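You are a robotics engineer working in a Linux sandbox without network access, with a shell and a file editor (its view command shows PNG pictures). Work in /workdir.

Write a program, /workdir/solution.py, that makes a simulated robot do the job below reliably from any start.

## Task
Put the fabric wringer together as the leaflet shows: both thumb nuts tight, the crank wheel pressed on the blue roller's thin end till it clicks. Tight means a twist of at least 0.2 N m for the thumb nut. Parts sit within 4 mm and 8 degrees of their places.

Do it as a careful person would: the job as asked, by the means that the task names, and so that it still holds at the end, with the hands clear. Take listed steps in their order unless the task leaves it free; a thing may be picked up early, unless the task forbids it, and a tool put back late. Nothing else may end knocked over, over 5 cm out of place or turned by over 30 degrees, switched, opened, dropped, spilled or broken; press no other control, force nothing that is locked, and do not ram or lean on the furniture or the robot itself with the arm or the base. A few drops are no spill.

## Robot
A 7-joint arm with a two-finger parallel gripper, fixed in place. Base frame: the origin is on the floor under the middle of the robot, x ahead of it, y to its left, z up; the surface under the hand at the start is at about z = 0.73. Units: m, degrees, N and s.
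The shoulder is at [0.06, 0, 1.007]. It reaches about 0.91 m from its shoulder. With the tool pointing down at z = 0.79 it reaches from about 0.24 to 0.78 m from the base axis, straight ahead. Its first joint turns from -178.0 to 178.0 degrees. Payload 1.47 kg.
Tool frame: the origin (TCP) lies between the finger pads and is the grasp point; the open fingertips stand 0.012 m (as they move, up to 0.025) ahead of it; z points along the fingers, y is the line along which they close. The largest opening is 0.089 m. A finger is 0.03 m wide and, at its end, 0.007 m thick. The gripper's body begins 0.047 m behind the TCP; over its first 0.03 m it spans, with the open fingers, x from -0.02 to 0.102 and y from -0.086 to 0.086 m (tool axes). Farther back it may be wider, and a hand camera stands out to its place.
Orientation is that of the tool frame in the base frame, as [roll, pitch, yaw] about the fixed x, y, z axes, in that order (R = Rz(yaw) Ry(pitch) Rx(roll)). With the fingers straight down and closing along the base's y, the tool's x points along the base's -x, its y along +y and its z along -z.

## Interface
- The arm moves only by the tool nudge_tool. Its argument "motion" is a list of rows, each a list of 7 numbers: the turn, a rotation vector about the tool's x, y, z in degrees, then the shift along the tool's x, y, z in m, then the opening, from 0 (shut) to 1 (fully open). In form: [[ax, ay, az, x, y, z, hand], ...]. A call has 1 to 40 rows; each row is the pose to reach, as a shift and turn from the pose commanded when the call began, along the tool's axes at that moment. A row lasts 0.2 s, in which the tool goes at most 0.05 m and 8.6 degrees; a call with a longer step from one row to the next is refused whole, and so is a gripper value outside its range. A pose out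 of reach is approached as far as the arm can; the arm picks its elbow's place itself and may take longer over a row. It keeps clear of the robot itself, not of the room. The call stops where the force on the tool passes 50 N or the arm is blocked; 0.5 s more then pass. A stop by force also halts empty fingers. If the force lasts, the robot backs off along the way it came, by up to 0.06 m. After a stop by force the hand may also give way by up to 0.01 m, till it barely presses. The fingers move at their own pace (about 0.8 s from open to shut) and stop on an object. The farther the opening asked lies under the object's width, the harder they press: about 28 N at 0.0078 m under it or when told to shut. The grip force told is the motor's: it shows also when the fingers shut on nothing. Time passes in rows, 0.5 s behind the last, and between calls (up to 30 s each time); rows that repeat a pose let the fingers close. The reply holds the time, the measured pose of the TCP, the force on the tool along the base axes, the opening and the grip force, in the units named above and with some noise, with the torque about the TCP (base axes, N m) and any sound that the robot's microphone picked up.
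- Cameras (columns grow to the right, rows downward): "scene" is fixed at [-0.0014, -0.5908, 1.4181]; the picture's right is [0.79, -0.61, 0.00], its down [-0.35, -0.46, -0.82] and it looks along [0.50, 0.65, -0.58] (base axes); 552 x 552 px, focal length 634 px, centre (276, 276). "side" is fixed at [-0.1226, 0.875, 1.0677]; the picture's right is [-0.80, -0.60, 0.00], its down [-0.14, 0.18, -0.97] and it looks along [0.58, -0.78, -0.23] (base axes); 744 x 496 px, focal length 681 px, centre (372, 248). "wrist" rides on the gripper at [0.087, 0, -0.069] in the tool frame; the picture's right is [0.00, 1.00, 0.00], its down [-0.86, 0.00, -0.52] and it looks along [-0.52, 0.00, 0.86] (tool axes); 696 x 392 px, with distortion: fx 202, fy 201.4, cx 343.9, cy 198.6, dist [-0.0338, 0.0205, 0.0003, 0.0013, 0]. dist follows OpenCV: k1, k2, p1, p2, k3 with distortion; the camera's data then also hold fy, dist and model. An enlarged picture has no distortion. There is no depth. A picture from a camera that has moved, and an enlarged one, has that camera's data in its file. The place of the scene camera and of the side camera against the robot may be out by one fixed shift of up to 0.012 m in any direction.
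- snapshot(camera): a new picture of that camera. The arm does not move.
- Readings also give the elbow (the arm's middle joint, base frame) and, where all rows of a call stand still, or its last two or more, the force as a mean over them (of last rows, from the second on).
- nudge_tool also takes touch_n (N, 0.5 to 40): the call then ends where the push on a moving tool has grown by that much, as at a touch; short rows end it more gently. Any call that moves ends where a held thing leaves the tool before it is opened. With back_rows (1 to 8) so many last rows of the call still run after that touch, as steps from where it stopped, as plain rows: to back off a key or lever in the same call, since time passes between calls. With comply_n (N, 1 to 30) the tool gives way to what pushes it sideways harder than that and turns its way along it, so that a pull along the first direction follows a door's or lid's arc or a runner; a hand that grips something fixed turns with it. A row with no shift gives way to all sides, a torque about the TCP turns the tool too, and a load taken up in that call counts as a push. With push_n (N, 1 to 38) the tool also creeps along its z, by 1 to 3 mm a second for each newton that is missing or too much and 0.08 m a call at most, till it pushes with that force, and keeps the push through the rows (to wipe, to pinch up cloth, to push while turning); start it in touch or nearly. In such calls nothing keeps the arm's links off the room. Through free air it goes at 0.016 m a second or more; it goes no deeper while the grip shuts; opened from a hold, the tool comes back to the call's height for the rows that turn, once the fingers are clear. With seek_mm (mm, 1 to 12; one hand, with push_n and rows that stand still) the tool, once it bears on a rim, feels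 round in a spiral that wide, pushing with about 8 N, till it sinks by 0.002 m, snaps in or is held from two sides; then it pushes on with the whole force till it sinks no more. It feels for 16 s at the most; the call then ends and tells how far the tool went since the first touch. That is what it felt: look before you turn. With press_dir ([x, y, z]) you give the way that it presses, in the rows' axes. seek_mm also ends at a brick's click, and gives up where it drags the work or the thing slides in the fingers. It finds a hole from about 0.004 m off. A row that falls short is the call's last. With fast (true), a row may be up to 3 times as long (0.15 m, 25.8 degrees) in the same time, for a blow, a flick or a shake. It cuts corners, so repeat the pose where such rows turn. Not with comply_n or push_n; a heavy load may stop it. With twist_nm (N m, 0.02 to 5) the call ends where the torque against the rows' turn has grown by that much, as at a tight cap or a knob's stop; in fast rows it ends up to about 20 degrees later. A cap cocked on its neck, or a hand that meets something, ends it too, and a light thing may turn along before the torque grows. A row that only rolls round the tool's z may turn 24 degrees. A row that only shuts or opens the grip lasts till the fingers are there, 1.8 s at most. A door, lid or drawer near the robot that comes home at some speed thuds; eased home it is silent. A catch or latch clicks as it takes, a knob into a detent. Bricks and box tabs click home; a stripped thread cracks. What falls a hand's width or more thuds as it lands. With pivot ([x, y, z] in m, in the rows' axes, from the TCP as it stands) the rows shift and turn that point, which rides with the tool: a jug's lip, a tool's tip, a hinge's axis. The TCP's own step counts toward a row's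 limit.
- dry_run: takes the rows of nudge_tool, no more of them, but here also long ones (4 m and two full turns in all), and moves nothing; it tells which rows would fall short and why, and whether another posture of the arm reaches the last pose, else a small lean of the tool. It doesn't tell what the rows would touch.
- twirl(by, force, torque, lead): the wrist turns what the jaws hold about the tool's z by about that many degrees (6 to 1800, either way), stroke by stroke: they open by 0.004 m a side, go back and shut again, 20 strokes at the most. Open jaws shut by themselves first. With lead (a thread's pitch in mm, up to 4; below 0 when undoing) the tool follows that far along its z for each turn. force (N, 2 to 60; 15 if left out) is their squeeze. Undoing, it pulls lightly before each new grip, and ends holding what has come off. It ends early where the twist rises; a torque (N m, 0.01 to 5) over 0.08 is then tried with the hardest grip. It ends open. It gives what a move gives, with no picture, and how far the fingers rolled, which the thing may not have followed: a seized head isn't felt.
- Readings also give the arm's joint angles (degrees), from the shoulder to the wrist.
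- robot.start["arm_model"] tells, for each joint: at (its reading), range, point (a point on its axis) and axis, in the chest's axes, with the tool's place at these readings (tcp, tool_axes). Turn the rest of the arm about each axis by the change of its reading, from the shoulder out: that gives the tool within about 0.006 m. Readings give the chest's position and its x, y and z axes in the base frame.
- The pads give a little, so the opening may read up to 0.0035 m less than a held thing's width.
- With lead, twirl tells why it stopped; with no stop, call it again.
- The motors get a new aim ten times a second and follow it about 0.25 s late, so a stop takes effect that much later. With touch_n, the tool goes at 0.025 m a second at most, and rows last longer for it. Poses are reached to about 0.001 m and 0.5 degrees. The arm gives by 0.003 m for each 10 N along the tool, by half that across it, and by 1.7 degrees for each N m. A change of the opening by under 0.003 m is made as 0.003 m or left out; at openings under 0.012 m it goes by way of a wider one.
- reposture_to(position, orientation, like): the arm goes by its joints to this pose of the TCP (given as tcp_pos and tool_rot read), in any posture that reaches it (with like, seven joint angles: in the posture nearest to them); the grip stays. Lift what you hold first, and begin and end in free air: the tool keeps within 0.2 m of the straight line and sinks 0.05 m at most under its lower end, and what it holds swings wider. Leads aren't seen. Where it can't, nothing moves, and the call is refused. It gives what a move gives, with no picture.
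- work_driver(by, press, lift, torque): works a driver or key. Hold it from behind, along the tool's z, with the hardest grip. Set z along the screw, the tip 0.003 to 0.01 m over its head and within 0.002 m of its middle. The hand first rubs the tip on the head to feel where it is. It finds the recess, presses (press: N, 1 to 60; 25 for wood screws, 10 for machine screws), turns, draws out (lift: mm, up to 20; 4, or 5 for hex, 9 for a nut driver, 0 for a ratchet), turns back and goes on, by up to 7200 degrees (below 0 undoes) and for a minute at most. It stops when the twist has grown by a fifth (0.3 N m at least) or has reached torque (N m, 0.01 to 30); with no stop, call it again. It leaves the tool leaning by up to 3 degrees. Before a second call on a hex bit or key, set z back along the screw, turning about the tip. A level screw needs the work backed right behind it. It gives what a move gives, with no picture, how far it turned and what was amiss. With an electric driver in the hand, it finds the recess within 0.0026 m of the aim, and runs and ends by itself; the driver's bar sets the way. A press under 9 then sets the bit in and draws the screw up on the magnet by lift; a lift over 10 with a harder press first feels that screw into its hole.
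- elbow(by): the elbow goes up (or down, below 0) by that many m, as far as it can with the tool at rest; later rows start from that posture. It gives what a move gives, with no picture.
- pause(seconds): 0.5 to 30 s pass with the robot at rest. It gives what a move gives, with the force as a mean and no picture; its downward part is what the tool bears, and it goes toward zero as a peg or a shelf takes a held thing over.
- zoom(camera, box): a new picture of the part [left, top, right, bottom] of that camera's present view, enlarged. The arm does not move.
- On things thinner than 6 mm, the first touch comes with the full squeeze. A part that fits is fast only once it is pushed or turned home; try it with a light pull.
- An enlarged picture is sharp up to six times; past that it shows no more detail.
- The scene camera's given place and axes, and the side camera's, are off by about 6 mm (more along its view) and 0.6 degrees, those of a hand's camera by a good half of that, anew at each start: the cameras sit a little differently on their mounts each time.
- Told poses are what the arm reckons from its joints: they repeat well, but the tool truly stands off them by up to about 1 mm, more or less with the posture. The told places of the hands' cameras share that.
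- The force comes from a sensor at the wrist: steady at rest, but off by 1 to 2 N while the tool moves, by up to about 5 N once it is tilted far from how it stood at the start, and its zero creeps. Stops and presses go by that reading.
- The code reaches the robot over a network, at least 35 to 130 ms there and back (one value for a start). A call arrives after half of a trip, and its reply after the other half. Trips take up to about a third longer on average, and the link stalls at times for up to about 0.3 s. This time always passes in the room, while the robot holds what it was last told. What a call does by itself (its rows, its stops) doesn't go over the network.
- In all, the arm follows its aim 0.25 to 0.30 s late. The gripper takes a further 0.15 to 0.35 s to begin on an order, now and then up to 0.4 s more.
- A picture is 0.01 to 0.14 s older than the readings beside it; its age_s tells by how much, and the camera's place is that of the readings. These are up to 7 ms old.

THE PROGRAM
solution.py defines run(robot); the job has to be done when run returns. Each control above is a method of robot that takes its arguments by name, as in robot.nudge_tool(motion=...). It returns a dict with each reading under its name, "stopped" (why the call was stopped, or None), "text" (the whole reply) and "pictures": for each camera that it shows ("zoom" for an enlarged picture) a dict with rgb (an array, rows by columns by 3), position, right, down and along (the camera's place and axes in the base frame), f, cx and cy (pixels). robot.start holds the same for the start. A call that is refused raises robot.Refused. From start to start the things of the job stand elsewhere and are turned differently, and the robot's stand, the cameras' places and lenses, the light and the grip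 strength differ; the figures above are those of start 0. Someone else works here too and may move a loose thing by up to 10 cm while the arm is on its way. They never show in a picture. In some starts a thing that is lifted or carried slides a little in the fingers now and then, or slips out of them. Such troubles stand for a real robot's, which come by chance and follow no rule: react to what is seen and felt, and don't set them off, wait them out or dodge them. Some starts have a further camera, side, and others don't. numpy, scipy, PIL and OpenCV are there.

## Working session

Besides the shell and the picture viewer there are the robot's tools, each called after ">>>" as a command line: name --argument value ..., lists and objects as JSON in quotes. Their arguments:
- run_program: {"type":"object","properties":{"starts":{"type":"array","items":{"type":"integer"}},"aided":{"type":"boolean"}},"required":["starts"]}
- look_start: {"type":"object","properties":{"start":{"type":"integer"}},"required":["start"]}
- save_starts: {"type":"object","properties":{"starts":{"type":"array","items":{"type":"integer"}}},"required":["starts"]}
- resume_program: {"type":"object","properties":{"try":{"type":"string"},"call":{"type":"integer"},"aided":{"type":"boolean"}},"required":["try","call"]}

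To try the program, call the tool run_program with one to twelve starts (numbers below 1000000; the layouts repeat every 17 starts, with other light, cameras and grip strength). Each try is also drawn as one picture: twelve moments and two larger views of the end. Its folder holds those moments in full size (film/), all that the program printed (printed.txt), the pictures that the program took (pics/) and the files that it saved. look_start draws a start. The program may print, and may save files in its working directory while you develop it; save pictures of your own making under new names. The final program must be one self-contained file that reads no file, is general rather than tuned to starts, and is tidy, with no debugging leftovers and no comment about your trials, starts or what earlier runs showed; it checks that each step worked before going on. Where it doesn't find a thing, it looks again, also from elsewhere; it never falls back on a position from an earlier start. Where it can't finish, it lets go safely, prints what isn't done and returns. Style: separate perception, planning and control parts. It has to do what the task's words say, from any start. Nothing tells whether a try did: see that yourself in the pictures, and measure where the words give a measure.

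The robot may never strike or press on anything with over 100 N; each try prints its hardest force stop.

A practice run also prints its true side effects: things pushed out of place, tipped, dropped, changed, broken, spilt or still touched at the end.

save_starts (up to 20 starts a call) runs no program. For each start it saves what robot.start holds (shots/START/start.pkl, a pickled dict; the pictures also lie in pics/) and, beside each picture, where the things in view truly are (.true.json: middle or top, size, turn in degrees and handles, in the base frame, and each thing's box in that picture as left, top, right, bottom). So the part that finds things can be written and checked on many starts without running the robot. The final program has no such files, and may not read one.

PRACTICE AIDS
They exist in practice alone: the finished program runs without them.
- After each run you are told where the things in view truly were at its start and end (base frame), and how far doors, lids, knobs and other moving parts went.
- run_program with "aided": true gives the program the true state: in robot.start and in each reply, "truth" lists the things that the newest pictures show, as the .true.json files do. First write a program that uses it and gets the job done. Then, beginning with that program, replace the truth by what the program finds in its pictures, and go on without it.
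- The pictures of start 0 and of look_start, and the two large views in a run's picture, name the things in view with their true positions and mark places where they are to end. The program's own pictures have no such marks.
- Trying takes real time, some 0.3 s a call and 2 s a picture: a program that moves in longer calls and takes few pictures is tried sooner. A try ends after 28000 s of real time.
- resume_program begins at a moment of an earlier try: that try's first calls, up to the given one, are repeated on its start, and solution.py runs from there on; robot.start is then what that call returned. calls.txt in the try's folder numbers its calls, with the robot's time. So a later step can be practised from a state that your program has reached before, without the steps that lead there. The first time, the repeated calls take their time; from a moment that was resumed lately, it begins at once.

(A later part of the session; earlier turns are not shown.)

```bash
cd /workdir && cat src/00_head.py src/10_geom.py src/20_parts.py
```

```text
"""Assembles the fabric wringer in the order of its leaflet.

Sections: geometry (poses, solids, the parts' drawings), perception (cameras, finding and
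fitting parts), planning (arm model, clearance, choice of grips), control (moves and guarded
moves) and the job itself.  Lengths are in metres unless a table says millimetres.
"""
import functools
import itertools
import math

import cv2
import numpy as np
from scipy import ndimage
from scipy.spatial.transform import Rotation

MM = 0.001
X, Y, Z = np.eye(3)


# ======================================================================================
# Geometry
# ======================================================================================

def turn(axis, degrees):
    """Rotation matrix about an axis."""
    x, y, z = unit(axis)
    cross = np.array([[0, -z, y], [z, 0, -x], [-y, x, 0]])
    angle = math.radians(degrees)
    return np.eye(3) + math.sin(angle) * cross + (1 - math.cos(angle)) * cross @ cross


def unit(v):
    v = np.asarray(v, float)
    return v / max(np.linalg.norm(v), 1e-12)


def pose(position=(0, 0, 0), rotation=None):
    """4 x 4 pose from a position and a rotation matrix."""
    result = np.eye(4)
    result[:3, 3] = position
    if rotation is not None:
        result[:3, :3] = rotation
    return result


def squared(matrix):
    """The rotation matrix nearest to a rounded one."""
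    u, _, v = np.linalg.svd(matrix)
    return u @ v


def spin(axis, degrees):
    """Pose that only turns."""
    return pose(rotation=turn(axis, degrees))


def inverse(p):
    return pose(-p[:3, :3].T @ p[:3, 3], p[:3, :3].T)


def apply(p, points):
    return np.asarray(points, float) @ p[:3, :3].T + p[:3, 3]


def shifted(p, offset):
    """The pose moved by an offset along the base axes."""
    return pose(p[:3, 3] + offset, p[:3, :3])


def twist(values):
    """Small pose from a shift (m) and a rotation vector (radians)."""
    angle = np.linalg.norm(values[3:])
    return pose(values[:3], turn(values[3:], math.degrees(angle)) if angle > 0 else None)


def rotation_vector(rotation):
    return Rotation.from_matrix(rotation).as_rotvec(degrees=True)


def angle_between(a, b):
    return math.degrees(math.acos(np.clip(unit(a) @ unit(b), -1, 1)))


def heading(v):
    return math.degrees(math.atan2(v[1], v[0]))


def wrap(degrees):
    return (degrees + 180) % 360 - 180


def gap_between(a, b):
    """Distance (m) and angle (degrees) between two poses."""
    return (np.linalg.norm(a[:3, 3] - b[:3, 3]),
            np.linalg.norm(rotation_vector(a[:3, :3].T @ b[:3, :3])))


def aligning(a, b):
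    """The least rotation that takes direction a to direction b."""
    axis = np.cross(a, b)
    if np.linalg.norm(axis) < 1e-9:
        axis = np.cross(a, X if abs(unit(a)[0]) < 0.9 else Y)
    return turn(axis, angle_between(a, b))


def between(waypoints, stride, swing):
    """Poses along straight pieces through the waypoints, at most a stride and a swing apart."""
    poses = [waypoints[0]]
    for a, b in zip(waypoints, waypoints[1:]):
        distance, angle = gap_between(a, b)
        count = max(1, math.ceil(max(distance / stride, angle / swing) - 1e-6))
        axis = rotation_vector(a[:3, :3].T @ b[:3, :3])
        poses += [pose(a[:3, 3] + (b[:3, 3] - a[:3, 3]) * s, a[:3, :3] @ turn(axis, angle * s))
                  for s in np.arange(1, count + 1) / count]
    return poses


def downward(yaw):
    """Tool rotation with the fingers straight down and the hand camera toward that heading."""
    return turn(Z, yaw) @ turn(X, 180)


class Solid:
    """A body made of boxes and of cylinders along its z, with flat marks drawn on it.

    All in millimetres: a box is (x0, x1, y0, y1, z0, z1), a cylinder (x, y, radius, z0, z1),
    a line two points, a ring (x, y, radius, z).  Plain boxes and cylinders take up room but
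    have no edges worth looking for.  Of a ribbed body only the outline and the marks count.
    """

    def __init__(self, boxes=(), cylinders=(), lines=(), rings=(), plain_boxes=(),
                 plain_cylinders=(), ribbed=False):
        self.ribbed = ribbed
        corners = np.array([*boxes, *plain_boxes], float).reshape(-1, 3, 2) * MM
        self.low, self.high = corners.min(axis=2), corners.max(axis=2)
        self.cylinders = np.array([*cylinders, *plain_cylinders], float).reshape(-1, 5) * MM
        self.cylinders[:, 3:].sort(axis=1)
        self.edged_boxes, self.edged_cylinders = len(boxes), len(cylinders)
        self.lines = np.array(lines, float).reshape(-1, 2, 3) * MM
        self.rings = np.array(rings, float).reshape(-1, 4) * MM
        c = self.cylinders
        lows = np.vstack([self.low, np.c_[c[:, :2] - c[:, 2:3], c[:, 3]]])
        highs = np.vstack([self.high, np.c_[c[:, :2] + c[:, 2:3], c[:, 4]]])
        self.bounds = np.array([lows.min(axis=0), highs.max(axis=0)])
        self.middle = self.bounds.mean(axis=0)
        self.radius = np.linalg.norm(self.bounds[1] - self.middle)
        self.corners = np.array(list(itertools.product(*self.bounds.T)))
        circle = np.array([turn(Z, a)[0] for a in range(0, 360, 20)])
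        self.hulls = [np.array(list(itertools.product(*box))) for box in corners]
        self.hulls += [np.vstack([circle * r + (x, y, z) for z in ends]) for x, y, r, *ends in c]

    def cast(self, eye, rays):
        """Depth along each ray to the first face that it hits, and a code for that face."""
        depth = np.full(len(rays), np.inf)
        face = np.full(len(rays), -1)
        rays = np.where(np.abs(rays) < 1e-12, 1e-12, rays)
        for low, high in zip(self.low, self.high):
            a, b = (low - eye) / rays, (high - eye) / rays
            near = np.minimum(a, b)
            enter = near.max(axis=1)
            hit = (enter < np.maximum(a, b).min(axis=1)) & (enter > 0) & (enter < depth)
            depth[hit], face[hit] = enter[hit], near[hit].argmax(axis=1)
        flat = (rays[:, :2] ** 2).sum(axis=1)
        for x, y, radius, z0, z1 in self.cylinders:
            offset = eye[:2] - (x, y)
            half = rays[:, :2] @ offset / flat
            square = half ** 2 - (offset @ offset - radius ** 2) / flat
            root = np.sqrt(np.maximum(square, 0))
            a, b = (z0 - eye[2]) / rays[:, 2], (z1 - eye[2]) / rays[:, 2]
            side, cap = -half - root, np.minimum(a, b)
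            enter = np.maximum(side, cap)
            hit = ((square > 0) & (enter < np.minimum(root - half, np.maximum(a, b)))
                   & (enter > 0) & (enter < depth))
            depth[hit], face[hit] = enter[hit], np.where(side > cap, 3, 2)[hit]
        return depth, face

    def distance(self, points):
        """Signed distance of each point from the body."""
        best = np.full(len(points), np.inf)
        for low, high in zip(self.low, self.high):
            out = np.maximum(low - points, points - high)
            best = np.minimum(best, np.linalg.norm(np.maximum(out, 0), axis=1)
                              + np.minimum(out.max(axis=1), 0))
        for x, y, radius, z0, z1 in self.cylinders:
            a = np.hypot(points[:, 0] - x, points[:, 1] - y) - radius
            b = np.maximum(z0 - points[:, 2], points[:, 2] - z1)
            best = np.minimum(best, np.hypot(np.maximum(a, 0), np.maximum(b, 0))
                              + np.minimum(np.maximum(a, b), 0))
        return best

    def edges(self, eye, step):
        """Points and tangents of the edges seen from the eye, and which are on the outline."""
        segments, circles = [(a, b, True) for a, b in self.lines], [(*r, True) for r in self.rings]
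        for low, high in zip(self.low[:self.edged_boxes], self.high):
            for axis, (a, b) in itertools.product(range(3), itertools.product((0, 1), repeat=2)):
                start = np.where(np.roll([0, a, b], axis), high, low)
                segments.append((start, np.where(np.arange(3) == axis, high, start), False))
        for x, y, radius, z0, z1 in self.cylinders[:self.edged_cylinders]:
            circles += [(x, y, radius, z0, False), (x, y, radius, z1, False)]
            away = math.hypot(eye[0] - x, eye[1] - y)
            for sign in (-1, 1) if away > radius else ():
                a = math.atan2(eye[1] - y, eye[0] - x) + sign * math.acos(radius / away)
                at = (x + radius * math.cos(a), y + radius * math.sin(a))
                segments.append((np.array([*at, z0]), np.array([*at, z1]), False))
        points, tangents, marks = [], [], []
        for a, b, mark in segments:
            count = max(1, round(np.linalg.norm(b - a) / step))
            points.append(a + np.outer((np.arange(count) + 0.5) / count, b - a))
            tangents.append(np.tile(unit(b - a), (count, 1)))
            marks.append(np.full(count, mark))
        for x, y, radius, z, mark in circles:
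            count = max(12, round(2 * math.pi * radius / step))
            a = np.arange(count) * 2 * math.pi / count
            points.append(np.c_[x + radius * np.cos(a), y + radius * np.sin(a), np.full(count, z)])
            tangents.append(np.c_[-np.sin(a), np.cos(a), np.zeros(count)])
            marks.append(np.full(count, mark))
        points, tangents, marks = np.vstack(points), np.vstack(tangents), np.concatenate(marks)

        # An edge shows where the rays just to either side of it end on different faces.
        rays = points - eye
        length = np.linalg.norm(rays, axis=1)
        side = np.cross(rays, tangents)
        side *= 0.004 * MM / (np.linalg.norm(side, axis=1, keepdims=True) + 1e-12)
        (left, left_face), (right, right_face) = (
            self.cast(eye, (rays + s) / length[:, None]) for s in (side, -side))
        outline = np.isinf(left) | np.isinf(right)
        stepped = np.abs(np.minimum(left, 9) - np.minimum(right, 9)) > MM
        differ = outline if self.ribbed else stepped | (left_face != right_face)
        seen = (np.minimum(left, right) > length - 0.8 * MM) & (marks | differ)
        return points[seen], tangents[seen], outline[seen]

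    def skin(self, step):
        """Points spread over the surface."""
        def steps(a, b):
            return np.linspace(a, b, max(2, math.ceil((b - a) / step) + 1))

        points = []
        for low, high in zip(self.low, self.high):
            grid = np.stack(np.meshgrid(*map(steps, low, high)), axis=-1).reshape(-1, 3)
            points.append(grid[(np.isclose(grid, low) | np.isclose(grid, high)).any(axis=1)])
        for x, y, radius, z0, z1 in self.cylinders:
            loops = [(radius, z) for z in steps(z0, z1)]
            loops += [(r, z) for r in steps(0, radius)[:-1] for z in (z0, z1)]
            for r, z in loops:
                a = steps(0, 2 * math.pi * r)[1:] / max(r, 1e-9)
                points.append(np.c_[x + r * np.cos(a), y + r * np.sin(a), np.full(len(a), z)])
        points = np.vstack(points)
        return points[self.distance(points) > -0.2 * MM]


# ======================================================================================
# The parts and the hand, drawn in millimetres
# ======================================================================================

ENDS = (1, -1)
UPRIGHT, LYING, HALF_TURN, END_FOR_END = np.eye(4), spin(Y, 90), spin(Z, 180), spin(X, 180)
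FULL_OPENING = 0.0888
MAT = 9 * MM  # how thick the mat is on which the parts are laid out
BASE_PLATE = (-121, 121, -58, 58, 0, 13)
ARROWS = [pair for e in ENDS for pair in itertools.combinations(
    [(39.7, e * 36.5, 14.3), (39.7, e * 55.4, 14.3), (90, e * 46, 14.3)], 2)]
THIN_END = (0, 0, 5, 118.5, 137.5)


def frame_solid(*boxes):
    """Origin under the base's middle, x along the rollers toward the red arrows."""
    boxes = list(boxes)
    for e, s in itertools.product(ENDS, ENDS):
        cheek = (e * 98.2, e * 111.5)
        boxes += [(*cheek, s * 8.3, s * 26.6, 14, 134), (*cheek, s * 26.6, s * 56.8, 14, 64.5),
                  (*cheek, s * 26.6, s * 38.4, 64.5, 75.6), (*cheek, s * 52.4, s * 56.8, 64.5, 75.5),
                  (e * 30.3, e * 81.2, s * 29.3, s * 32.1, 14, 18.6)]
    for e in ENDS:
        boxes += [(e * 94.1, e * 115.6, -15.8, 15.8, 14, 27.3),
                  (e * 81.2, e * 84, -32.1, 32.1, 14, 18.6)]
    studs = [(e * 105, e * 17.5, 3, 134, 158.8) for e in ENDS]
    return Solid(boxes, studs, ARROWS, plain_boxes=[BASE_PLATE])


def slider_solid(*peg):
    """A bearing or a pressure block: a core that runs in a cheek's slot, between two flanges."""
    flanges = [(e * 7.85, e * 10.35, -14.8, 14.8, 0, 18) for e in ENDS]
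    return Solid([*flanges, (-7.85, 7.85, -7.1, 7.1, 0, 18)], peg)


def roller_solid(*thin_end):
    collars = [(0, 0, 11, e * 86.1, e * 90.6) for e in ENDS]
    return Solid(cylinders=[(0, 0, 18, -74.7, 74.7), (0, 0, 7, -118.5, 118.5), *collars, *thin_end])


def fingertip(opening):
    """How far the fingertips stand ahead of the TCP: the fingers swing on arcs."""
    return math.sqrt(0.055 ** 2 - (0.035465 - (FULL_OPENING - opening) / 2) ** 2) - 0.030


@functools.lru_cache
def hand_solid(opening):
    """The room that the gripper and its camera take up, in the tool frame."""
    half, tip = opening / 2 / MM, fingertip(opening) / MM
    boxes = [(-25, 25, -50, 50, -70, -47), (-37.5, 37.5, -50, 50, -154, -70),
             (-55, -31, -17, 17, -121, -84), (72, 98, -22, 22, -103, -69),
             (98, 107, -22, 22, -97, -80), (35, 84, -22, 22, -128, -98)]
    for e in ENDS:
        boxes += [(-15, 15, e * half, e * (half + 7), tip - 39, tip),
                  (-11, 11, e * (half + 7), e * (half + 12), tip - 39, tip - 8),
                  (-18, 18, e * (half + 5), e * (half + 18), tip - 54, tip - 39),
                  (-18, 18, e * 30, e * max(half + 33, 55), -99, tip - 54)]
    return Solid(plain_boxes=boxes, plain_cylinders=[(0, 0, 37.5, -154, -200)])


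@functools.lru_cache
def hand_skin(opening):
    fine, coarse = (hand_solid(opening).skin(step * MM) for step in (2.5, 6))
    return np.vstack([fine[fine[:, 2] > fingertip(opening) - 0.02], coarse])


class Kind:
    """A sort of part.

    across: its width between the fingers.  rests: the ways in which it may lie on a table, the
    usual one first.  likenesses: the turns after which it is as good as before.  patch: for a
    long part, the length, width and height of its coloured top.  mark: what tells its ends apart.
    cradle: what it is laid out on.  room: the space to keep clear of, if more than the solid.
    """

    def __init__(self, name, solid, colour, across, rests, likenesses=(), patch=None, mark=None,
                 cradle=None, room=None):
        self.name, self.solid, self.colour, self.across = name, solid, colour, across * MM
        self.mark, self.cradle, self.room = mark, cradle, room or solid
        hull = np.vstack(self.room.hulls)
        self.rests = [shifted(rest, -Z * apply(rest, hull)[:, 2].min()) for rest in rests]
        self.round = not len(solid.low)
        self.reversible = bool(likenesses)
        self.likenesses = [like @ spin(Z, roll) for like in (UPRIGHT, *likenesses)
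                           for roll in range(0, 360, 10 if self.round else 360)]
        self.patch = None if patch is None else np.array(patch) * MM
        self.skin = self.room.skin(6 * MM)


def cradle_solid(half_length, height):
    chocks = [(e * (half_length - 18), e * half_length, -22, 22, 0, height) for e in ENDS]
    return Solid(plain_boxes=[(-half_length, half_length, -26, 26, 0, 6), *chocks])


FRAME = Kind("frame", frame_solid(), "green", 14, [UPRIGHT], patch=(242, 116, 14),
             mark=Solid(lines=ARROWS, plain_boxes=[BASE_PLATE]))
CAPPED_FRAME = Kind("frame", frame_solid((-121, 121, -28, 28, 134, 146)), "green", 14, [UPRIGHT])
PAN_RIM = [pair for e in ENDS for pair in (((-75, e * 27.5, 16), (75, e * 27.5, 16)),
                                           ((e * 79, -23, 16), (e * 79, 23, 16)))]
PAN = Kind("drip pan", Solid(lines=PAN_RIM, plain_boxes=[(-79.5, 79.5, -27.7, 27.7, 0, 16)]),
           "steel", 56, [UPRIGHT], [HALF_TURN], patch=(159, 55, 16))
BAR = Kind("top bar", Solid([(-121, 121, -28, 28, 0, 12)],
                            rings=[(e * 105, e * 17.5, 3.8, 12) for e in ENDS]),
           "wood", 56, [UPRIGHT], [HALF_TURN], patch=(242, 56, 12))
BLUE_ROLLER = Kind("blue roller", roller_solid(THIN_END), "blue", 35.6, [LYING],
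                   patch=(150, 36, 25), mark=Solid(cylinders=[THIN_END]),
                   cradle=cradle_solid(112, 34))
WHITE_ROLLER = Kind("white roller", roller_solid(), "white", 35.6, [LYING], [END_FOR_END],
                    patch=(150, 36, 25), cradle=cradle_solid(112, 34))
ROD_ENDS = [(0, 0, r, e * a, e * b) for e in ENDS for r, a, b in ((6, 95, 115.5), (8.7, 115.5, 121))]
ROD = Kind("guide rod", Solid(cylinders=ROD_ENDS, plain_cylinders=[(0, 0, 6, -115.5, 115.5)]),
           "steel", 11.6, [LYING], [END_FOR_END], patch=(242, 12, 18), cradle=cradle_solid(86, 26))
BEARING = Kind("bearing", slider_solid(), "brass", 21, [UPRIGHT, LYING, spin(X, 90)], [HALF_TURN])
BLOCK = Kind("pressure block", slider_solid((0, 0, 3.85, 18, 26)), "black", 21,
             [UPRIGHT, LYING, spin(X, 90), spin(X, 145), spin(Y, 130)], [HALF_TURN])
SPRING = Kind("spring", Solid(cylinders=[(0, 0, 6.65, 1.2, 18.8)],
                              rings=[(0, 0, 4.6, z) for z in (1.2, 18.8)], ribbed=True),
              "red", 13.6, [UPRIGHT, LYING], [shifted(END_FOR_END, 20 * MM * Z)],
              room=Solid(plain_cylinders=[(0, 0, 6.8, 0, 20)]))
NUT = Kind("thumb nut", Solid(cylinders=[(0, 0, 13.7, 4.8, 14.9), (0, 0, 7, 0, 4.8)],
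                              rings=[(0, 0, 3.2, z) for z in (0, 14.9)]), "brass", 28,
           [spin(Y, tilt) for tilt in (0, 35, 60, 90, 180)])
WHEEL = Kind("crank wheel", Solid(cylinders=[(0, 0, 27.3, 19.2, 30.8), (0, 0, 13.75, 0, 19.2)]),
             "red", 55.6, [spin(Y, tilt) for tilt in (0, 55)],
             room=Solid(plain_cylinders=[(0, 0, 27.8, 19.2, 56), (0, 0, 13.75, 0, 19.2)]))
LONG_KINDS = [PAN, BAR, BLUE_ROLLER, WHITE_ROLLER, ROD]
SMALL_KINDS = [WHEEL, BEARING, NUT, BLOCK, SPRING]
```

```bash
cd /workdir && cat src/40_kin.py src/50_arm.py src/52_move.py
```

```text
# ======================================================================================
# Planning
# ======================================================================================

class Kinematics:
    """The arm's joints: where they put the tool, and which angles reach a pose."""

    USUAL = np.array([0.0, 0.0, 0.0, 125.0, 0.0, 55.0, 0.0])
    STRAIN = np.array([0.0, 0.3, 1.0, 0.0, 0.25, 0.0, 0.1])
    NEAREST = 0.2
    MARGIN = np.array([10.0, 10.0, 10.0, 3.0, 12.0, 10.0, 8.0])

    def __init__(self, start):
        model = start["arm_model"]
        chest = pose(start["chest position"], np.array(start["chest axes"]).T)
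        self.at = np.array(model["at"])
        self.limits = np.array(model["range"]).T + np.outer([1, -1], self.MARGIN)
        self.points = apply(chest, model["point"])
        self.axes = np.array([unit(a) for a in model["axis"]]) @ chest[:3, :3].T
        self.tool = chest @ pose(model["tcp"], squared(np.array(model["tool_axes"]).T))
        self.shoulder = self.points[1]
        self.cross = np.array([np.cross(np.eye(3), a) for a in self.axes])

    def forward(self, joints):
        """Tool poses, joint points and joint axes for rows of joint angles."""
        angles = np.radians(np.atleast_2d(joints) - self.at)[..., None, None]
        steps = np.tile(np.eye(4), (len(angles), 7, 1, 1))
        steps[..., :3, :3] += (np.sin(angles) * self.cross
                               + (1 - np.cos(angles)) * (self.cross @ self.cross))
        steps[..., :3, 3] = self.points - np.einsum("njab,jb->nja", steps[..., :3, :3], self.points)
        for j in range(1, 7):
            steps[:, j] = steps[:, j - 1] @ steps[:, j]
        points = np.einsum("njab,jb->nja", steps[..., :3, :3], self.points) + steps[..., :3, 3]
        axes = np.einsum("njab,jb->nja", steps[..., :3, :3], self.axes)
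        return steps[:, 6] @ self.tool, points, axes

    def solve(self, targets, seeds, rounds=30, relax=0.0):
        """Joint angles for each target from its seed, and whether they reach it."""
        joints = np.array(seeds, float)
        for left in range(rounds, -1, -1):
            tools, points, axes = self.forward(joints)
            turns = targets[:, :3, :3] @ tools[:, :3, :3].transpose(0, 2, 1)
            error = np.c_[(targets - tools)[:, :3, 3], 0.3 * Rotation.from_matrix(turns).as_rotvec()]
            if left == 0:
                return joints, np.linalg.norm(error, axis=1) < 1.0 * MM
            columns = np.concatenate([np.cross(axes, tools[:, None, :3, 3] - points), 0.3 * axes], 2)
            drift = np.radians(self.USUAL - joints) * self.STRAIN * (relax if left > 8 else 0)
            error -= np.einsum("nja,nj->na", columns, drift)
            gram = columns.transpose(0, 2, 1) @ columns + 2e-4 * np.eye(6)
            step = np.degrees(drift + (columns @ np.linalg.solve(gram, error[..., None]))[..., 0])
            step /= np.maximum(1, np.abs(step).max(axis=1, keepdims=True) / 25)
            joints = np.clip(joints + step, *self.limits)

    def strain(self, joints):
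        """How awkward a posture is: far from the usual one, near a limit or near a dead point."""
        room = np.minimum(joints - self.limits[0], self.limits[1] - joints)
        cramped = (np.maximum(0, 1 - room[..., [4, 6]] / 25) ** 2).sum(axis=-1)
        cramped += np.maximum(0, 1 - room[..., 3] / 12) ** 2 / 2
        dead = np.maximum(0, 1 - joints[..., 5] / 22) ** 2
        return ((self.STRAIN * np.radians(joints - self.USUAL) ** 2).sum(axis=-1)
                + cramped + np.minimum(dead, 1.5))

    def postures(self, targets):
        """The least awkward posture for each target and its strain, infinite if out of reach."""
        targets = np.asarray(targets)
        variants = [(0, 0, 55), (0, 70, 55), (0, -70, 55), (0, 0, -25), (35, 0, 55), (-35, 0, 55)]
        seeds = np.tile(self.USUAL, (len(targets), len(variants), 1))
        seeds[:, :, [2, 4, 5]] = variants
        for target, rows in zip(targets, seeds):
            azimuth = heading(target[:3, 3] - 0.2 * target[:3, 2] - self.shoulder)
            rows[:, 0] = azimuth - rows[:, 2]
        tools = self.forward(seeds.reshape(-1, 7))[0]
        many = np.repeat(targets, len(variants), axis=0)
        between = tools[:, :3, :3].transpose(0, 2, 1) @ many[:, :3, :3]
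        roll = np.arctan2(between[:, 1, 0] - between[:, 0, 1], between[:, 0, 0] + between[:, 1, 1])
        seeds = seeds.reshape(-1, 7)
        seeds[:, 6] = np.degrees(roll)
        joints, reached = self.solve(many, seeds, relax=0.3)
        wrists = self.forward(joints)[1][:, 4] - self.shoulder
        reached &= (np.hypot(wrists[:, 0], wrists[:, 1]) > self.NEAREST) | (wrists[:, 2] > -0.005)
        strains = np.where(reached, self.strain(joints), np.inf).reshape(len(targets), -1)
        best = strains.argmin(axis=1) + np.arange(len(targets)) * len(variants)
        return joints[best], strains.min(axis=1)


# ======================================================================================
# Control
# ======================================================================================

class Setback(Exception):
    """A step went wrong in a way that a fresh look and another try may mend."""


class Arm:
    """Moves the tool by poses in the base frame and keeps the latest readings."""

    GIVE = 0.3 * MM

    def __init__(self, robot):
        self.robot, self.clicked = robot, False
        self._read(robot.start)
        self.aim = self.tool
        self.opening = self.width

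    def _read(self, reply):
        rotation = Rotation.from_euler("xyz", reply["tool_rot"], degrees=True).as_matrix()
        self.tool = pose(reply["tcp_pos"], rotation)
        self.joints = np.array(reply["joint angles"])
        self.force = np.array(reply.get("mean force") or reply["ft_force"])
        self.torque = np.array(reply["wrist_torque"])
        self.width = reply["grip_width"]
        self.text = reply["text"]
        heard = [line for line in self.text.splitlines() if line.startswith("heard")]
        self.clicked |= any("snap" in line or "click" in line for line in heard)

    def _rows(self, poses):
        hand = min(1.0, self.opening / FULL_OPENING)
        steps = [inverse(self.aim) @ p for p in poses]
        return [[*rotation_vector(s[:3, :3]).tolist(), *s[:3, 3].tolist(), hand] for s in steps]

    def _track(self, expected):
        """Keeps the commanded pose in step with the measured one, past the arm's small scatter."""
        shift = self.tool[:3, 3] - expected[:3, 3]
        lean = rotation_vector(self.tool[:3, :3] @ expected[:3, :3].T)
        slack = 0.8 * MM + 0.3 * MM * np.linalg.norm(self.force)
        shift -= np.clip(shift, -slack, slack)
        lean -= np.clip(lean, -0.5, 0.5)
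        self.aim = pose(expected[:3, 3] + shift, turn(lean, np.linalg.norm(lean)) @ expected[:3, :3])

    def follow(self, waypoints, stride=0.04, swing=8.0, hold=0, **options):
        """Goes through the poses.  Returns None, or why it stopped: touch, lost or blocked."""
        poses = between([self.aim, *waypoints], stride, swing)[1:]
        poses += poses[-1:] * hold
        while poses:
            count = 1
            while count < min(40, len(poses)) and gap_between(self.aim, poses[count])[1] < 165:
                count += 1
            batch, poses = poses[:count], poses[count:]
            reply = self.robot.nudge_tool(motion=self._rows(batch), **options)
            self._read(reply)
            why = reply["stopped"] or ""
            if "as much as was asked" in why:
                self._track(self._nearest_on([self.aim, *batch]))
                return "touch"
            if why or "out of reach" in self.text:
                self.aim = self.tool
                return "lost" if "left the tool" in why else "blocked"
            self._track(batch[-1])
        return None

    def _nearest_on(self, poses):
        fine = between(poses, 0.2 * MM, 0.3)
        places = np.array([p[:3, 3] + 0.03 * p[:3, 0] for p in fine])
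        here = self.tool[:3, 3] + 0.03 * self.tool[:3, 0]
        return fine[np.linalg.norm(places - here, axis=1).argmin()]

    def move(self, *waypoints, **options):
        """A move through free air, which nothing ought to stop."""
        why = self.follow(waypoints, **options)
        if why:
            raise Setback({"lost": "the part left the fingers", "touch": "the hand met something",
                           "blocked": "the arm stopped short"}[why])

    def feel(self, target, newtons, stride=0.005):
        """A slow move that ends at a touch.  Returns whether it touched."""
        why = self.follow([target], stride=stride, touch_n=newtons)
        if why == "lost":
            raise Setback("the part left the fingers")
        return why is not None

    def push(self, direction, newtons, seek=0):
        """Presses on with a steady force, and gives way to the sides or feels round for a hole."""
        before, manner = self.force, {"seek_mm": seek / MM} if seek else {"comply_n": 1}
        reply = self.robot.nudge_tool(motion=self._rows([self.aim] * 4), push_n=newtons,
                                      press_dir=(direction @ self.aim[:3, :3]).tolist(), **manner)
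        self._read(reply)
        if "left the tool" in (reply["stopped"] or ""):
            raise Setback("the part left the fingers")
        pressing = max(0, (before - self.force) @ direction)
        self.aim = shifted(self.tool, self.GIVE * pressing * direction)

    def true_up(self):
        """Takes out most of the small miss between the commanded pose and the measured one."""
        miss = np.clip(self.aim[:3, 3] - self.tool[:3, 3], -MM, MM)
        self.follow([shifted(self.aim, 0.7 * miss)])

    def set_opening(self, opening):
        self.opening = max(0.0, opening)
        self.follow([self.aim])

    def reaches(self, waypoints):
        """Whether the arm, from its present posture, gets through the poses."""
        stride, swing = 0.05, 12.0
        while len(poses := between([self.aim, *waypoints], stride, swing)[1:]) > 40:
            stride, swing, waypoints = stride * 1.3, swing * 1.3, waypoints[::-2][::-1]
        return "every row is in reach" in self.robot.dry_run(motion=self._rows(poses))["text"]

    def reposture(self, target, joints):
        """Goes to a pose by way of the joints.  Returns whether there was a way."""
        angles = Rotation.from_matrix(target[:3, :3]).as_euler("xyz", degrees=True)
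        try:
            reply = self.robot.reposture_to(position=target[:3, 3].tolist(),
                                            orientation=angles.tolist(), like=joints.tolist())
        except self.robot.Refused:
            return False
        self._read(reply)
        self._track(target)
        if reply["stopped"]:
            self.aim = self.tool
            raise Setback(reply["stopped"])
        return True

    def rest(self):
        """Stands still for a moment, for a steady reading of the force."""
        self._read(self.robot.pause(seconds=0.5))

    def twirl(self, degrees, pitch, torque=None):
        """Screws what is between the fingers.  Returns how far, and if the torque was reached."""
        limit = {"torque": torque} if torque else {}
        reply = self.robot.twirl(by=float(np.clip(degrees, -1800, 1800)), lead=pitch / MM, **limit)
        self._read(reply)
        self.aim, self.opening = self.tool, self.width
        return abs(reply["fingers rolled"]), "rose to the torque" in (reply["stopped"] or "")


class Hand:
    """Takes the hand, and the part in it, through free air and up to things."""

    def __init__(self, arm, planner):
        self.arm, self.planner = arm, planner
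        self.load = None

    def body(self):
        return hand_solid(round(self.arm.width, 4)), self.arm.tool

    def bodies(self):
        """The hand and its load, as things that hide others."""
        loads = [(self.load.kind.room, self.arm.tool @ self.load.pose)] if self.load else []
        return [self.body(), *loads]

    def cloud(self):
        """Points on the hand and its load, in the tool frame."""
        points = hand_skin(round(max(self.arm.width, self.arm.opening), 3))
        if self.load:
            points = np.vstack([points, apply(self.load.pose, self.load.kind.skin)])
        return points

    def move(self, *waypoints, stride=0.04):
        self.arm.move(*waypoints, stride=min(stride, 0.03) if self.load else stride, hold=1)
        if self.load and self.arm.width < self.load.kind.across / 2:
            raise Setback("the part left the fingers")

    def free_pose(self, tool):
        """The nearest pose that is clear of all things and within reach."""
        free = self.planner.within_reach(tool, self.cloud())
        if free is None:
            raise Setback("a place is out of reach")
        return free

    def _path(self, end):
        joints, strain = self.planner.kinematics.postures([end])
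        if not np.isfinite(strain[0]):
            raise Setback("a place is out of reach")
        return self.planner.path(self.arm.aim, self.arm.joints, end, joints[0], self.cloud())

    def aloft(self, tool):
        """The same turn of the tool, high up where the arm can swing freely."""
        shoulder = self.planner.kinematics.shoulder
        outward = unit((tool[:3, 3] - shoulder) * (1, 1, 0))
        wrist = shoulder * (1, 1, 0) + 0.42 * outward + (self.planner.bench.height + 0.32) * Z
        return pose(wrist + 0.15 * tool[:3, 2] * (1, 1, 0), tool[:3, :3])

    def swing(self, end):
        """Goes by the arm's joints, from high up, to a pose that is high up too."""
        here = self.arm.aim[:3, 3]
        plain = self.aloft(pose(here, downward(heading(here - self.planner.kinematics.shoulder))))
        joints, strain = self.planner.kinematics.postures([end, plain])
        if not np.isfinite(strain[0]):
            raise Setback("a place is out of reach")
        if not self.arm.reposture(end, joints[0]):
            if not self.arm.reposture(plain, joints[1]):
                self.arm.follow([plain])
            if not self.arm.reposture(end, joints[0]):
                raise Setback("the arm finds no way to change its posture")

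    def travel(self, end):
        """Goes to a pose over everything between; changes the arm's posture if it has to."""
        path = self._path(end)
        if not self.arm.reaches(path):
            self.rise()
            self.arm.follow([shifted(self.aloft(self.arm.aim), -0.1 * Z), self.aloft(self.arm.aim)])
            self.swing(self.aloft(end))
            path = self._path(end)
        self.move(*path)

    def rise(self):
        """Goes up till it is clear of all things."""
        above = self.planner.cleared(self.arm.aim, self.cloud())
        if above[2, 3] > self.arm.aim[2, 3]:
            free = self.planner.within_reach(self.arm.aim, self.cloud())
            straight = free is None or np.hypot(*(free - above)[:2, 3]) > MM
            self.arm.follow([above if straight else free], stride=0.02)

    def let_go(self):
        """Opens the fingers a little and draws them back."""
        self.load = None
        self.arm.set_opening(self.arm.width + RELEASE + 0.5 * MM)
        self.arm.follow([self.arm.aim @ pose(-0.02 * Z)], stride=0.007)
        self.rise()

    def drag(self, item, tool, way):
        """Draws a part along the table, with the shut fingers pressing on its top."""
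        self.arm.opening = 0.0
        self.travel(self.free_pose(shifted(tool, 0.03 * Z)))
        self.move(shifted(tool, (self.arm.aim[2, 3] - tool[2, 3]) * Z), shifted(tool, 8 * MM * Z))
        if self.arm.feel(shifted(tool, -0.018 * Z), 3, 0.003):
            self.arm.follow([shifted(self.arm.aim, -MM * Z)])
            self.arm.feel(shifted(self.arm.aim, way), 10, 0.004)
            item.pose = shifted(item.pose, 0.75 * way)
        item.seen_closely = False
        self.rise()

    def grip(self, item, plan):
        """From just above: lowers the fingers round a part and closes them."""
        above = shifted(plan.pick, 0.03 * Z)
        if gap_between(self.arm.aim, above)[1] > 10:
            self.travel(self.free_pose(hovering(plan.pick)))
        self.move(shifted(above, max(0, self.arm.aim[2, 3] - above[2, 3]) * Z), above)
        self.arm.feel(plan.pick, 4)
        if self.arm.tool[2, 3] > plan.pick[2, 3] + 2.5 * MM:
            raise Setback("the fingers met something on the way down")
        self.arm.set_opening(0)
        if not -4 * MM < self.arm.width - plan.grip.width < 2 * MM:
            self.arm.set_opening(plan.opening)
            raise Setback("the fingers didn't close on the part")
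        missed = apply(inverse(self.arm.tool), plan.pick[:3, 3]) * (1, 0, 1)
        self.load = Item(item.kind, shifted(inverse(plan.grip.pose), missed))
        self.planner.bench.loose.remove(item)
```

```bash
cd /workdir && cat src/34_measure.py src/60_scout.py
```

```text
def depths(item, view):
    """The poses, higher and lower, at which an item would look about the same in a view."""
    ray = view.eye[:3, 3] - item.middle
    return [shifted(item.pose, ray / ray[2] * rise * MM) for rise in (0, -9, -4, 6, 14)]


def variations(item):
    """Poses around an item's: gloss and shadows mislead, and a long part may be propped up."""
    if item.kind in SMALL_KINDS:
        flipped = item.anchor() @ HALF_TURN @ inverse(item.anchor()) @ item.pose
        return [shifted(start, distance * MM * turn(Z, yaw) @ X) for distance in (3.5, 7)
                for start in (item.pose, flipped) for yaw in range(0, 360, 60)]
    anchor, rolls = item.anchor(), (0,) if item.kind.round else (0, -18, 18)
    return [anchor @ spin(Y, pitch) @ spin(X, roll) @ inverse(anchor) @ item.pose
            for roll in rolls for pitch in (-6, 6, -13, 13, 0)]


def locate(item, views, screens, height):
    """What truly lies about where an item was seen, from close views of it; or None."""
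    small, best = item.kind in SMALL_KINDS, None
    kinds = [k for k in SMALL_KINDS if k.colour == item.kind.colour] if small else [item.kind]
    centre, span = item.middle * (1, 1, 0) + height * Z, 2 * item.kind.solid.radius + 0.06
    guesses = [(guess, view) for view, hiding in zip(views, screens)
               for guess in find(view, kinds, centre, span, hiding, [item])
               if guess.merit > 0.4 and np.linalg.norm(guess.middle - item.middle) < 0.03]
    guesses.sort(key=lambda pair: -pair[0].merit)

    def improve(kind, starts, spread):
        nonlocal best
        for start in starts:
            if best is None or best.merit < 0.82:
                seen = refine(Item(kind, start), views, spread, (3 if small else 6) * MM, screens)
                seen.merit *= np.mean([min(1, 0.3 + coloured_share(view, seen, hiding))
                                       for view, hiding in zip(views, screens)])
                if best is None or seen.merit > best.merit + 0.03:
                    best = seen

    if not guesses:
        return None
    for guess, view in guesses[:6]:
        improve(guess.kind, depths(guess, view), (3, 3, 3, 4, 4, 8) if small else (5, 5, 4, 0, 0, 3))
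    improve(best.kind, variations(best), (3, 3, 3, 8, 8, 8) if small else (6, 6, 8, 4, 4, 3))
    return settled(best, views, screens, height) if best.merit > 0.35 else None


def settled(item, views, screens, height):
    """A part fitted again as lying flat on the mat or the table, if that is about how it lies."""
    down = item.pose[:3, :3].T @ -Z
    flat = down * (1, 1, 0) if item.kind.round and abs(down[2]) < 0.7 else np.round(down)
    if angle_between(down, flat) > (9 if item.kind in SMALL_KINDS else 2) or np.abs(flat).sum() > 1.5:
        return item
    rotation = item.pose[:3, :3] @ aligning(flat, down)
    level = pose(item.middle - rotation @ item.kind.solid.middle, rotation)
    sunk = height - apply(level, item.kind.skin)[:, 2].min()
    if item.kind in SMALL_KINDS and sunk > MAT / 2:
        sunk -= MAT
    resting = abs(sunk) < (3.5 if item.kind in SMALL_KINDS else 5) * MM
    ray = views[-1].eye[:3, 3] - item.middle
    guess = Item(item.kind, shifted(level, sunk * resting * ray / ray[2]))
    found = refine(guess, views, (2, 2, 0 if resting else 2, 0, 0, 5), 2 * MM, screens)
    return Item(item.kind, found.pose, item.merit)


def coloured_share(view, item, screens):
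    """How much of what ought to show of an item has its colour."""
    inner = cv2.erode(view.silhouette(item.body), np.ones((3, 3)))
    pixels = np.argwhere(inner)
    pixels = pixels[::1 + len(pixels) // 3000]
    rays = np.c_[(pixels[:, ::-1] + 0.5 - view.centre) / view.focal, np.ones(len(pixels))]
    depths = []
    for solid, where in [item.body, *screens]:
        local = inverse(where) @ view.eye
        depths.append(solid.cast(local[:3, 3], rays @ local[:3, :3].T)[0])
    shown = pixels[np.isfinite(depths[0]) & (np.argmin(depths, axis=0) == 0)]
    return float(view.colours[item.kind.colour][tuple(shown.T)].sum() / max(len(shown), 1))


def recognise(item, view, screens, spread):
    """An item that may be partly hidden, fitted to a view and judged by edges and colour."""
    seen = refine(item, [view], spread, 3 * MM, [screens])
    seen.merit = math.sqrt(seen.merit * coloured_share(view, seen, screens))
    return seen


def in_fingers(view, load, tool, screens, spread, start=(0, 0, 0)):
    """A held part fitted to a view, in the tool frame, from a start shifted in x, z and tilt."""
    pads = pose((fingertip(load.kind.across) - 5 * MM) * Z)
    x, z, tilt = start
    unknown = Unknown(pads @ pose((x * MM, 0, z * MM), turn(Y, tilt)), spread)
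    sighting = Sighting.of(view, load.kind.solid, tool, unknown, inverse(pads) @ load.pose,
                           screens=screens)
    fit([sighting], 3 * MM)
    return Item(load.kind, unknown.pose @ inverse(pads) @ load.pose, sighting.support())


class Hold:
    """How a part lay in the fingers when they had just closed, for telling later if it has slid.

    At that moment its height is known.  Later, one picture shows well that it has slid, but
    hardly whether along the fingers or across them.
    """

    RESTING, STEADY = (2.5, 0.6, 0.2, 0.3, 0.3, 1), (0.15, 0.3, 0.1, 0, 0, 0.2)
    FREE = (3, 0.3, 3, 0.3, 4, 0.3)

    def __init__(self, load, view, tool, screens):
        self.load = in_fingers(view, load, tool, screens, self.RESTING)
        self.looks = [self.load, in_fingers(view, self.load, tool, screens, self.FREE)]

    def review(self, view, tool, screens):
        """The part as it lies in the fingers now, and whether it had better be gripped anew.

        Of a long part only the slide along its length counts: its end lies under the camera, and
        the rest is felt.  The pan mirrors too much for a picture to tell even that.
        """
        steady = [in_fingers(view, look, tool, screens, self.STEADY) for look in self.looks]
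        merit = max(seen.merit for seen in steady)
        if merit < 0.8 and self.load.kind is not PAN:
            starts = itertools.product((0, 4, -4), (0, 4, -4), (0, -6, 6))
            free = max((in_fingers(view, self.load, tool, screens, self.FREE, s) for s in starts),
                       key=lambda seen: round(seen.merit, 1))
            if free.merit > merit + 0.15:
                if free.kind in LONG_KINDS:
                    slide = (free.middle - self.load.middle) * X
                    return Item(free.kind, shifted(self.load.pose, slide), free.merit), False
                if min(self._seeming_slide(view, tool, screens, look, free)
                       for look in self.looks) > 1.3 * MM:
                    return free, True
        return steady[0], False

    @staticmethod
    def _seeming_slide(view, tool, screens, before, after):
        """How far the part's edges have moved as the camera sees them."""
        sighting = Sighting.of(view, before.kind.solid, tool @ before.pose, screens=screens)
        points, pixels, normals = sighting.trace()
        moved = view.project(apply(tool @ after.pose, sighting.points)) - pixels
        return (np.abs((moved * normals).sum(axis=1)) * points[:, 2] / view.focal).max(initial=0)


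def frames_near(view, frame):
    """Poses around a former one at which the frame's green shows best, whatever is fitted in it."""
    rim = [(x, e * 50, 14) for e in ENDS for x in range(-90, 31, 12)]
    rim += [(a * 105, e * y, z) for a in ENDS for e in ENDS for y, z in ((33, 75), (45, 64))] * 2
    around = [(x, e * 70, 0) for e in ENDS for x in range(-110, 111, 22)]
    around += [(e * 135, y, 0) for e in ENDS for y in (-50, -30, 30, 50)]
    weights = np.r_[np.full(len(rim), 1 / len(rim)), np.full(len(around), -0.6 / len(around))]
    green = cv2.GaussianBlur(view.colours["green"], (0, 0), 3 * MM * view.scale(frame[:3, 3]))
    shifts = np.array(list(itertools.product(*[range(-120, 121, 5)] * 2, [0]))) * MM
    found = []
    for yaw in range(-45, 46, 3):
        turned = frame @ spin(Z, yaw)
        pixels = view.project(apply(turned, np.array(rim + around) * MM) + shifts[:, None])
        merits = cv2.remap(green, pixels.astype(np.float32), None, cv2.INTER_LINEAR) @ weights
        found.append((merits.max(), shifted(turned, shifts[merits.argmax()])))
    best = [where for _, where in sorted(found, key=lambda f: -f[0])[:3]]
    return [where @ pose(slide * MM * X) for where in best for slide in (0, -8, 8, -16, 16)]


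class HandCamera:
    """Takes enlarged pictures with the wrist camera and learns where it truly sits on the hand."""

    def __init__(self, robot, tool):
        self.robot = robot
        self.lens = View(robot.start["pictures"]["wrist"])
        self.told = inverse(tool) @ self.lens.told
        self.mount, self.balance = np.eye(4), None

    def at(self, tool):
        """The whole camera as it stands at a pose of the tool."""
        return Camera(tool @ self.told @ inverse(self.mount), self.lens.focal, self.lens.centre,
                      self.lens.size)

    def look(self, tool, points):
        """An enlarged picture that holds the points, as far as the camera sees them."""
        size = self.lens.size
        pixels = np.clip(self.at(tool).project(points), 0, size)
        low, high = pixels.min(axis=0), pixels.max(axis=0)
        half = size / 2 * np.clip(((high - low + 6) / size).max(), 1 / 6, 0.999)
        middle = np.clip((low + high) / 2, half + 0.1, size - half - 0.1)
        box = np.concatenate([middle - half, middle + half])
        picture = self.robot.zoom(camera="wrist", box=box.tolist())["pictures"]["zoom"]
        view = View(picture, self.mount, self.balance)
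        self.balance = view.balance
        return view

    def calibrate(self, looks, frame):
        """Learns the mount from (view, hand) pairs that show the frame; returns its pose."""
        mount = Unknown(np.eye(4), (4, 4, 4, 0.5, 0.5, 0.5))
        place = Unknown(frame, (6, 6, 4, 0, 0, 2))
        sightings = []
        for view, hand in looks:
            slack = Unknown(frame, (0.3, 0.3, 0.3, 0.03, 0.03, 0.03))
            sightings.append(Sighting(view, FRAME.solid, mount, inverse(view.told), slack,
                                      inverse(frame), place, screens=[hand]))
        for reach in (9 * MM, 3 * MM):
            fit(sightings, reach)
        if min(sighting.support() for sighting in sightings) < 0.6:
            return None
        self.mount = mount.pose
        return place.pose

    def lower(self, distance):
        """Corrects the mount by a distance along the fingers."""
        eye = shifted(self.told @ inverse(self.mount), distance * Z)
        self.mount = inverse(eye) @ self.told


# ======================================================================================
# The job
# ======================================================================================

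TABLE_HEIGHT = 0.73


class Scout:
    """Takes the hand camera to where things can be seen, and keeps the bench up to date."""

    def __init__(self, hand, camera):
        self.hand, self.arm, self.camera = hand, hand.arm, camera
        self.planner, self.bench = hand.planner, hand.planner.bench
        self.shoulder = self.planner.kinematics.shoulder
        self.doubted = []

    def look(self, points):
        return self.camera.look(self.arm.tool, points)

    def look_around(self, centre, radius):
        return self.look(centre + radius * np.array([X, Y, -X, -Y]) @ self.arm.tool[:3, :3].T)

    def look_at_load(self, points=()):
        """A view of the load and the points, the tool's pose, and what may hide the load."""
        tool = self.arm.tool
        view = self.look([*apply(tool, self.hand.load.surroundings(0.012)), *points])
        return view, tool, [self.hand.body(), *self.bench.wringer()]

    def on_bench(self, azimuth, radius):
        """The point of the mat's plane at that azimuth and distance from the shoulder."""
        return self.shoulder * (1, 1, 0) + radius * turn(Z, azimuth) @ X + self.bench.height * Z

    def stand(self, point, yaw, distance, aside=15, lean=0):
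        tool = viewpoint(self.camera, point, yaw, distance, aside, lean)
        self.hand.travel(self.hand.free_pose(tool))

    def screens(self, without=None):
        """All that may hide a part from the hand camera."""
        return [*self.hand.bodies(), *self.bench.wringer(),
                *(item.body for item in self.bench.loose if item is not without)]

    # The frame

    def frame_near(self, centre, span):
        """The frame's pose, if it shows around a point from where the hand stands."""
        centre = centre * (1, 1, 0) + self.bench.height * Z
        view = self.look_around(centre + 0.05 * Z, span / 2)
        found = sifted(find(view, [FRAME], centre, span + 0.1, self.hand.bodies()))
        return found[0].pose if found else None

    def find_frame(self):
        """Looks over the table from high up till it has seen the frame."""
        first = heading(self.arm.tool[:3, 3] - self.shoulder)
        for azimuth in np.clip(first + np.array([0, 45, -45, 90, -90]), -130, 130):
            centre = self.on_bench(azimuth, 0.45)
            self.hand.swing(viewpoint(self.camera, centre, azimuth, 0.46, 20, 15))
            view = self.look_around(centre, 1.0)
            for spot in colour_spots(view, FRAME, view.colours["green"], centre, 1.4)[:2]:
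                self.stand(spot, heading(spot - self.shoulder), 0.37, 20, 15)
                frame = self.frame_near(spot, 0.4)
                if frame is not None:
                    return frame
        raise Setback("the frame is nowhere to be seen")

    def calibrate(self, frame):
        """Looks at the frame from three sides, to learn the camera's mount and the frame's pose."""
        across = heading(frame[:3, 1] * np.sign(frame[:3, 1] @ (frame[:3, 3] - self.shoulder)))
        looks = []
        for yaw in (across + 75, across, across - 75):
            self.stand(frame[:3, 3], yaw, 0.34, 12)
            view = self.look(Item(FRAME, frame).surroundings(0.02))
            looks.append((view, self.hand.body()))
        frame = self.camera.calibrate(looks, frame)
        if frame is None:
            raise Setback("the frame doesn't show as expected")
        self.bench.place_frame(frame, frame[2, 3])

    def touch_base(self):
        """Feels for the frame's base plate, which tells the height that the pictures leave open."""
        frame = self.bench.frame
        across = heading(frame[:3, 1] * np.sign(frame[:3, 1] @ (frame[:3, 3] - self.shoulder)))
        touch = pose(apply(frame, (BASE_PLATE[5] * MM + fingertip(0.02)) * Z), downward(across))
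        self.arm.opening = 0.02
        self.hand.travel(shifted(touch, 0.18 * Z))
        self.hand.move(shifted(touch, 0.025 * Z))
        if not self.arm.feel(shifted(touch, -0.02 * Z), 3, 0.003):
            raise Setback("the frame isn't where it was seen")
        error = self.arm.tool[2, 3] - touch[2, 3]
        self.hand.move(shifted(touch, 0.18 * Z))
        self.camera.lower(-error)
        self.bench.place_frame(frame, frame[2, 3] + error)

    def fit_frame(self, view, guess, spread, added=()):
        """The frame fitted to a view; added are (kind, seat) pairs taken to be fitted too."""
        fitted = [*self.bench.fitted, *added]
        capped = any(kind is BAR for kind, _ in fitted)
        seen = Item(CAPPED_FRAME if capped else FRAME, self.bench.on_mat(guess))
        for reach in (max(4, spread[0]) * MM, 2 * MM):
            parts = [(kind.room, seen.pose @ at) for kind, at in fitted if kind is not BAR]
            seen = refine(seen, [view], spread, reach, [[*self.hand.bodies(), *parts]])
        seen.merit += 0.08 * capped
        return seen

    def track_frame(self, view, added=()):
        """Measures the frame's pose anew.  Returns False if it fails to show where it ought to."""
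        seen = self.fit_frame(view, self.bench.frame, (4, 4, 1, 0, 0, 0.05), added)
        if seen.share < 0.08:
            return True
        if seen.merit > 0.44:
            self.bench.frame = seen.pose
        return seen.merit > 0.44

    def refind_frame(self):
        """Looks for a frame that may have been moved, from one side after another."""
        frame = self.bench.frame
        across = heading(frame[:3, 1] * np.sign(frame[:3, 1] @ (frame[:3, 3] - self.shoulder)))
        for yaw in across + np.array([0, 35, -35]):
            self.stand(frame[:3, 3], yaw, 0.36, 15, 10)
            view = self.look_around(frame[:3, 3], 0.22)
            seen = max((self.fit_frame(view, guess, (7, 7, 1, 0, 0, 3))
                        for guess in [frame, *frames_near(view, frame)]), key=lambda i: i.merit)
            if seen.merit > 0.5:
                self.bench.frame = seen.pose
                return
        raise Setback("the frame is nowhere to be seen")

    # The loose parts

    def note(self, view, kinds, centre, span):
        """Adds the parts that a view shows to those that are known."""
        for group in ([k for k in kinds if k in LONG_KINDS], [k for k in kinds if k is WHEEL],
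                      [k for k in kinds if k in SMALL_KINDS and k is not WHEEL]):
            known = [*self.hand.bodies(), *self.bench.wringer(),
                     *(i.body for i in self.bench.loose
                       if i.merit > 0.55 and i.kind.solid.radius > 0.035 and i.kind not in group)]
            found = sifted(find(view, group, centre, span, known))
            for item in found:
                if any(item.kind is d.kind and item.clashes(d) for d in self.doubted):
                    item.merit = min(item.merit, 0.41)
            self.bench.take_in(found)

    def survey(self, kinds, least=0, first=None):
        """Looks down from one station after another till enough parts of these kinds are known."""
        frame, outward = self.bench.frame[:3, 3], self.bench.outward
        stations = [frame + out * outward + aside * np.cross(Z, outward) for out, aside in SURVEY]
        for count, centre in enumerate(stations if first is None else [first, *stations]):
            if count >= least and not any(self.bench.lacks(kind) for kind in kinds):
                return
            yaw = heading(outward + unit((centre - self.shoulder) * (1, 1, 0)) / 2)
            tool = self.planner.within_reach(viewpoint(self.camera, centre, yaw, 0.42, 15, 15),
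                                             self.hand.cloud())
            if tool is not None:
                self.hand.travel(tool)
                self.note(self.look_around(centre, 0.22), kinds, centre, 0.8)

    def beside(self, item, outlook):
        """Tool poses near an outlook that give a second view of an item, the best first."""
        cloud, options = self.hand.cloud(), []
        for offset, cost in ((0.075 * Y, 0), (-0.075 * Y, 0), (-0.08 * X, 0.3)):
            tool = self.planner.cleared(shifted(outlook, outlook[:3, :3] @ offset * (1, 1, 0)), cloud)
            share = Sighting.of(self.camera.at(tool), *item.body, screens=self.bench.wringer()).share
            options.append((cost - 3 * share + 2 * gap_between(tool, self.arm.tool)[0]
                            + 4 * (tool - outlook)[2, 3], tool))
        costs = self.planner.efforts([o[1] for o in options], 0.02) / 4 + [o[0] for o in options]
        return [options[i][1] for i in np.argsort(costs) if np.isfinite(costs[i])]

    def confirm(self, item, outlook):
        """Measures a loose part from an outlook and from beside it; forgets it if it isn't there."""
        views, screens = [], []
        for tool in [*self.beside(item, outlook)[:1], outlook]:
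            self.hand.travel(tool)
            views.append(self.look(item.surroundings(0.025)))
            screens.append(self.screens(item))
        seen = locate(item, views, screens, self.bench.height)
        if seen is None or seen.kind is not item.kind:
            self.bench.loose.remove(item)
            self.doubted.append(item)
            self.bench.take_in([seen] if seen else [])
            raise Setback("it isn't where it was seen")
        item.pose, item.merit = seen.nearest_likeness(item.pose), max(seen.merit, 0.9)
        item.seen_closely = True
        for other in self.bench.loose:
            if other is not item and views[-1].shows(views[-1].project(other.surroundings(0))).all():
                again = refine(other, views[-1:], (2, 2, 0.5, 0, 0, 4), 3 * MM, [self.screens(other)])
                if again.merit > 0.6 and again.share > 0.7:
                    other.pose = again.pose

    def vantages(self, item):
        """Tool poses from which much of a part in or by the wringer shows, the best first."""
        cloud, here, options = self.hand.cloud(), heading(self.arm.tool[:3, 0]), []
        middle = self.bench.frame[:3, 3] * (1, 1, 0) + item.middle * Z
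        if item.kind in LONG_KINDS:
            yaws = heading(item.anchor()[:3, 1]) + np.array([0, -25, 25, 180, 155, 205])
            stands = itertools.product(yaws, (0,), (26, 10, -3))
        else:
            stands = itertools.product(here + np.array([0, 90, -90, 180]), (0, 0.7), (15,))
        for yaw, inward, aside in stands:
            point = item.middle + inward * (middle - item.middle)
            tool = self.planner.cleared(viewpoint(self.camera, point, yaw, 0.22, aside), cloud)
            share = Sighting.of(self.camera.at(tool), *item.body, screens=self.bench.wringer()).share
            options.append((abs(wrap(yaw - here)) / 300 + inward / 10 - aside / 200 - 2 * share, tool))
        costs = self.planner.efforts([o[1] for o in options], 0.02) / 4 + [o[0] for o in options]
        return [options[i][1] for i in np.argsort(costs) if np.isfinite(costs[i])]

    def inspect(self, item):
        """Measures a loose part from where it shows well."""
        self.confirm(item, [*self.vantages(item), self.arm.aim][0])

    def sight_fitted(self, step):
        """How surely the part of a step shows in its seat, and where else it seems to be caught."""
        kind, seat, looks = step.kind, step.seats[0], []
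        for tool in self.vantages(Item(kind, self.bench.frame @ seat))[:3]:
            self.hand.travel(tool)
            view = self.look(Item(kind, self.bench.frame @ seat).surroundings(0.04))
            self.track_frame(view, [(kind, seat)])
            frame, screens = self.bench.frame, [*self.hand.bodies(), *self.bench.wringer()]
            seated = recognise(Item(kind, frame @ seat), view, screens, step.play)
            amiss = max((recognise(Item(kind, frame @ at), view, screens, (2, 2, 1.5, 3, 3, 3))
                         for at in step.mishaps()), key=lambda item: item.merit)
            looks.append((seated, amiss))
            lead = sum(seated.merit + 0.12 - amiss.merit for seated, amiss in looks)
            if seated.merit > 0.6 and lead > 0:
                break
        seated, amiss = (max(items, key=lambda item: item.merit) for items in zip(*looks))
        return seated.merit, amiss if lead < 0 and amiss.merit > 0.55 else None


SURVEY = [(-0.06, -0.27), (-0.08, 0), (-0.06, 0.27), (0.05, 0.15), (0.05, -0.15), (-0.22, -0.15),
          (-0.22, 0.15), (-0.05, 0.5), (-0.05, -0.5)]
```

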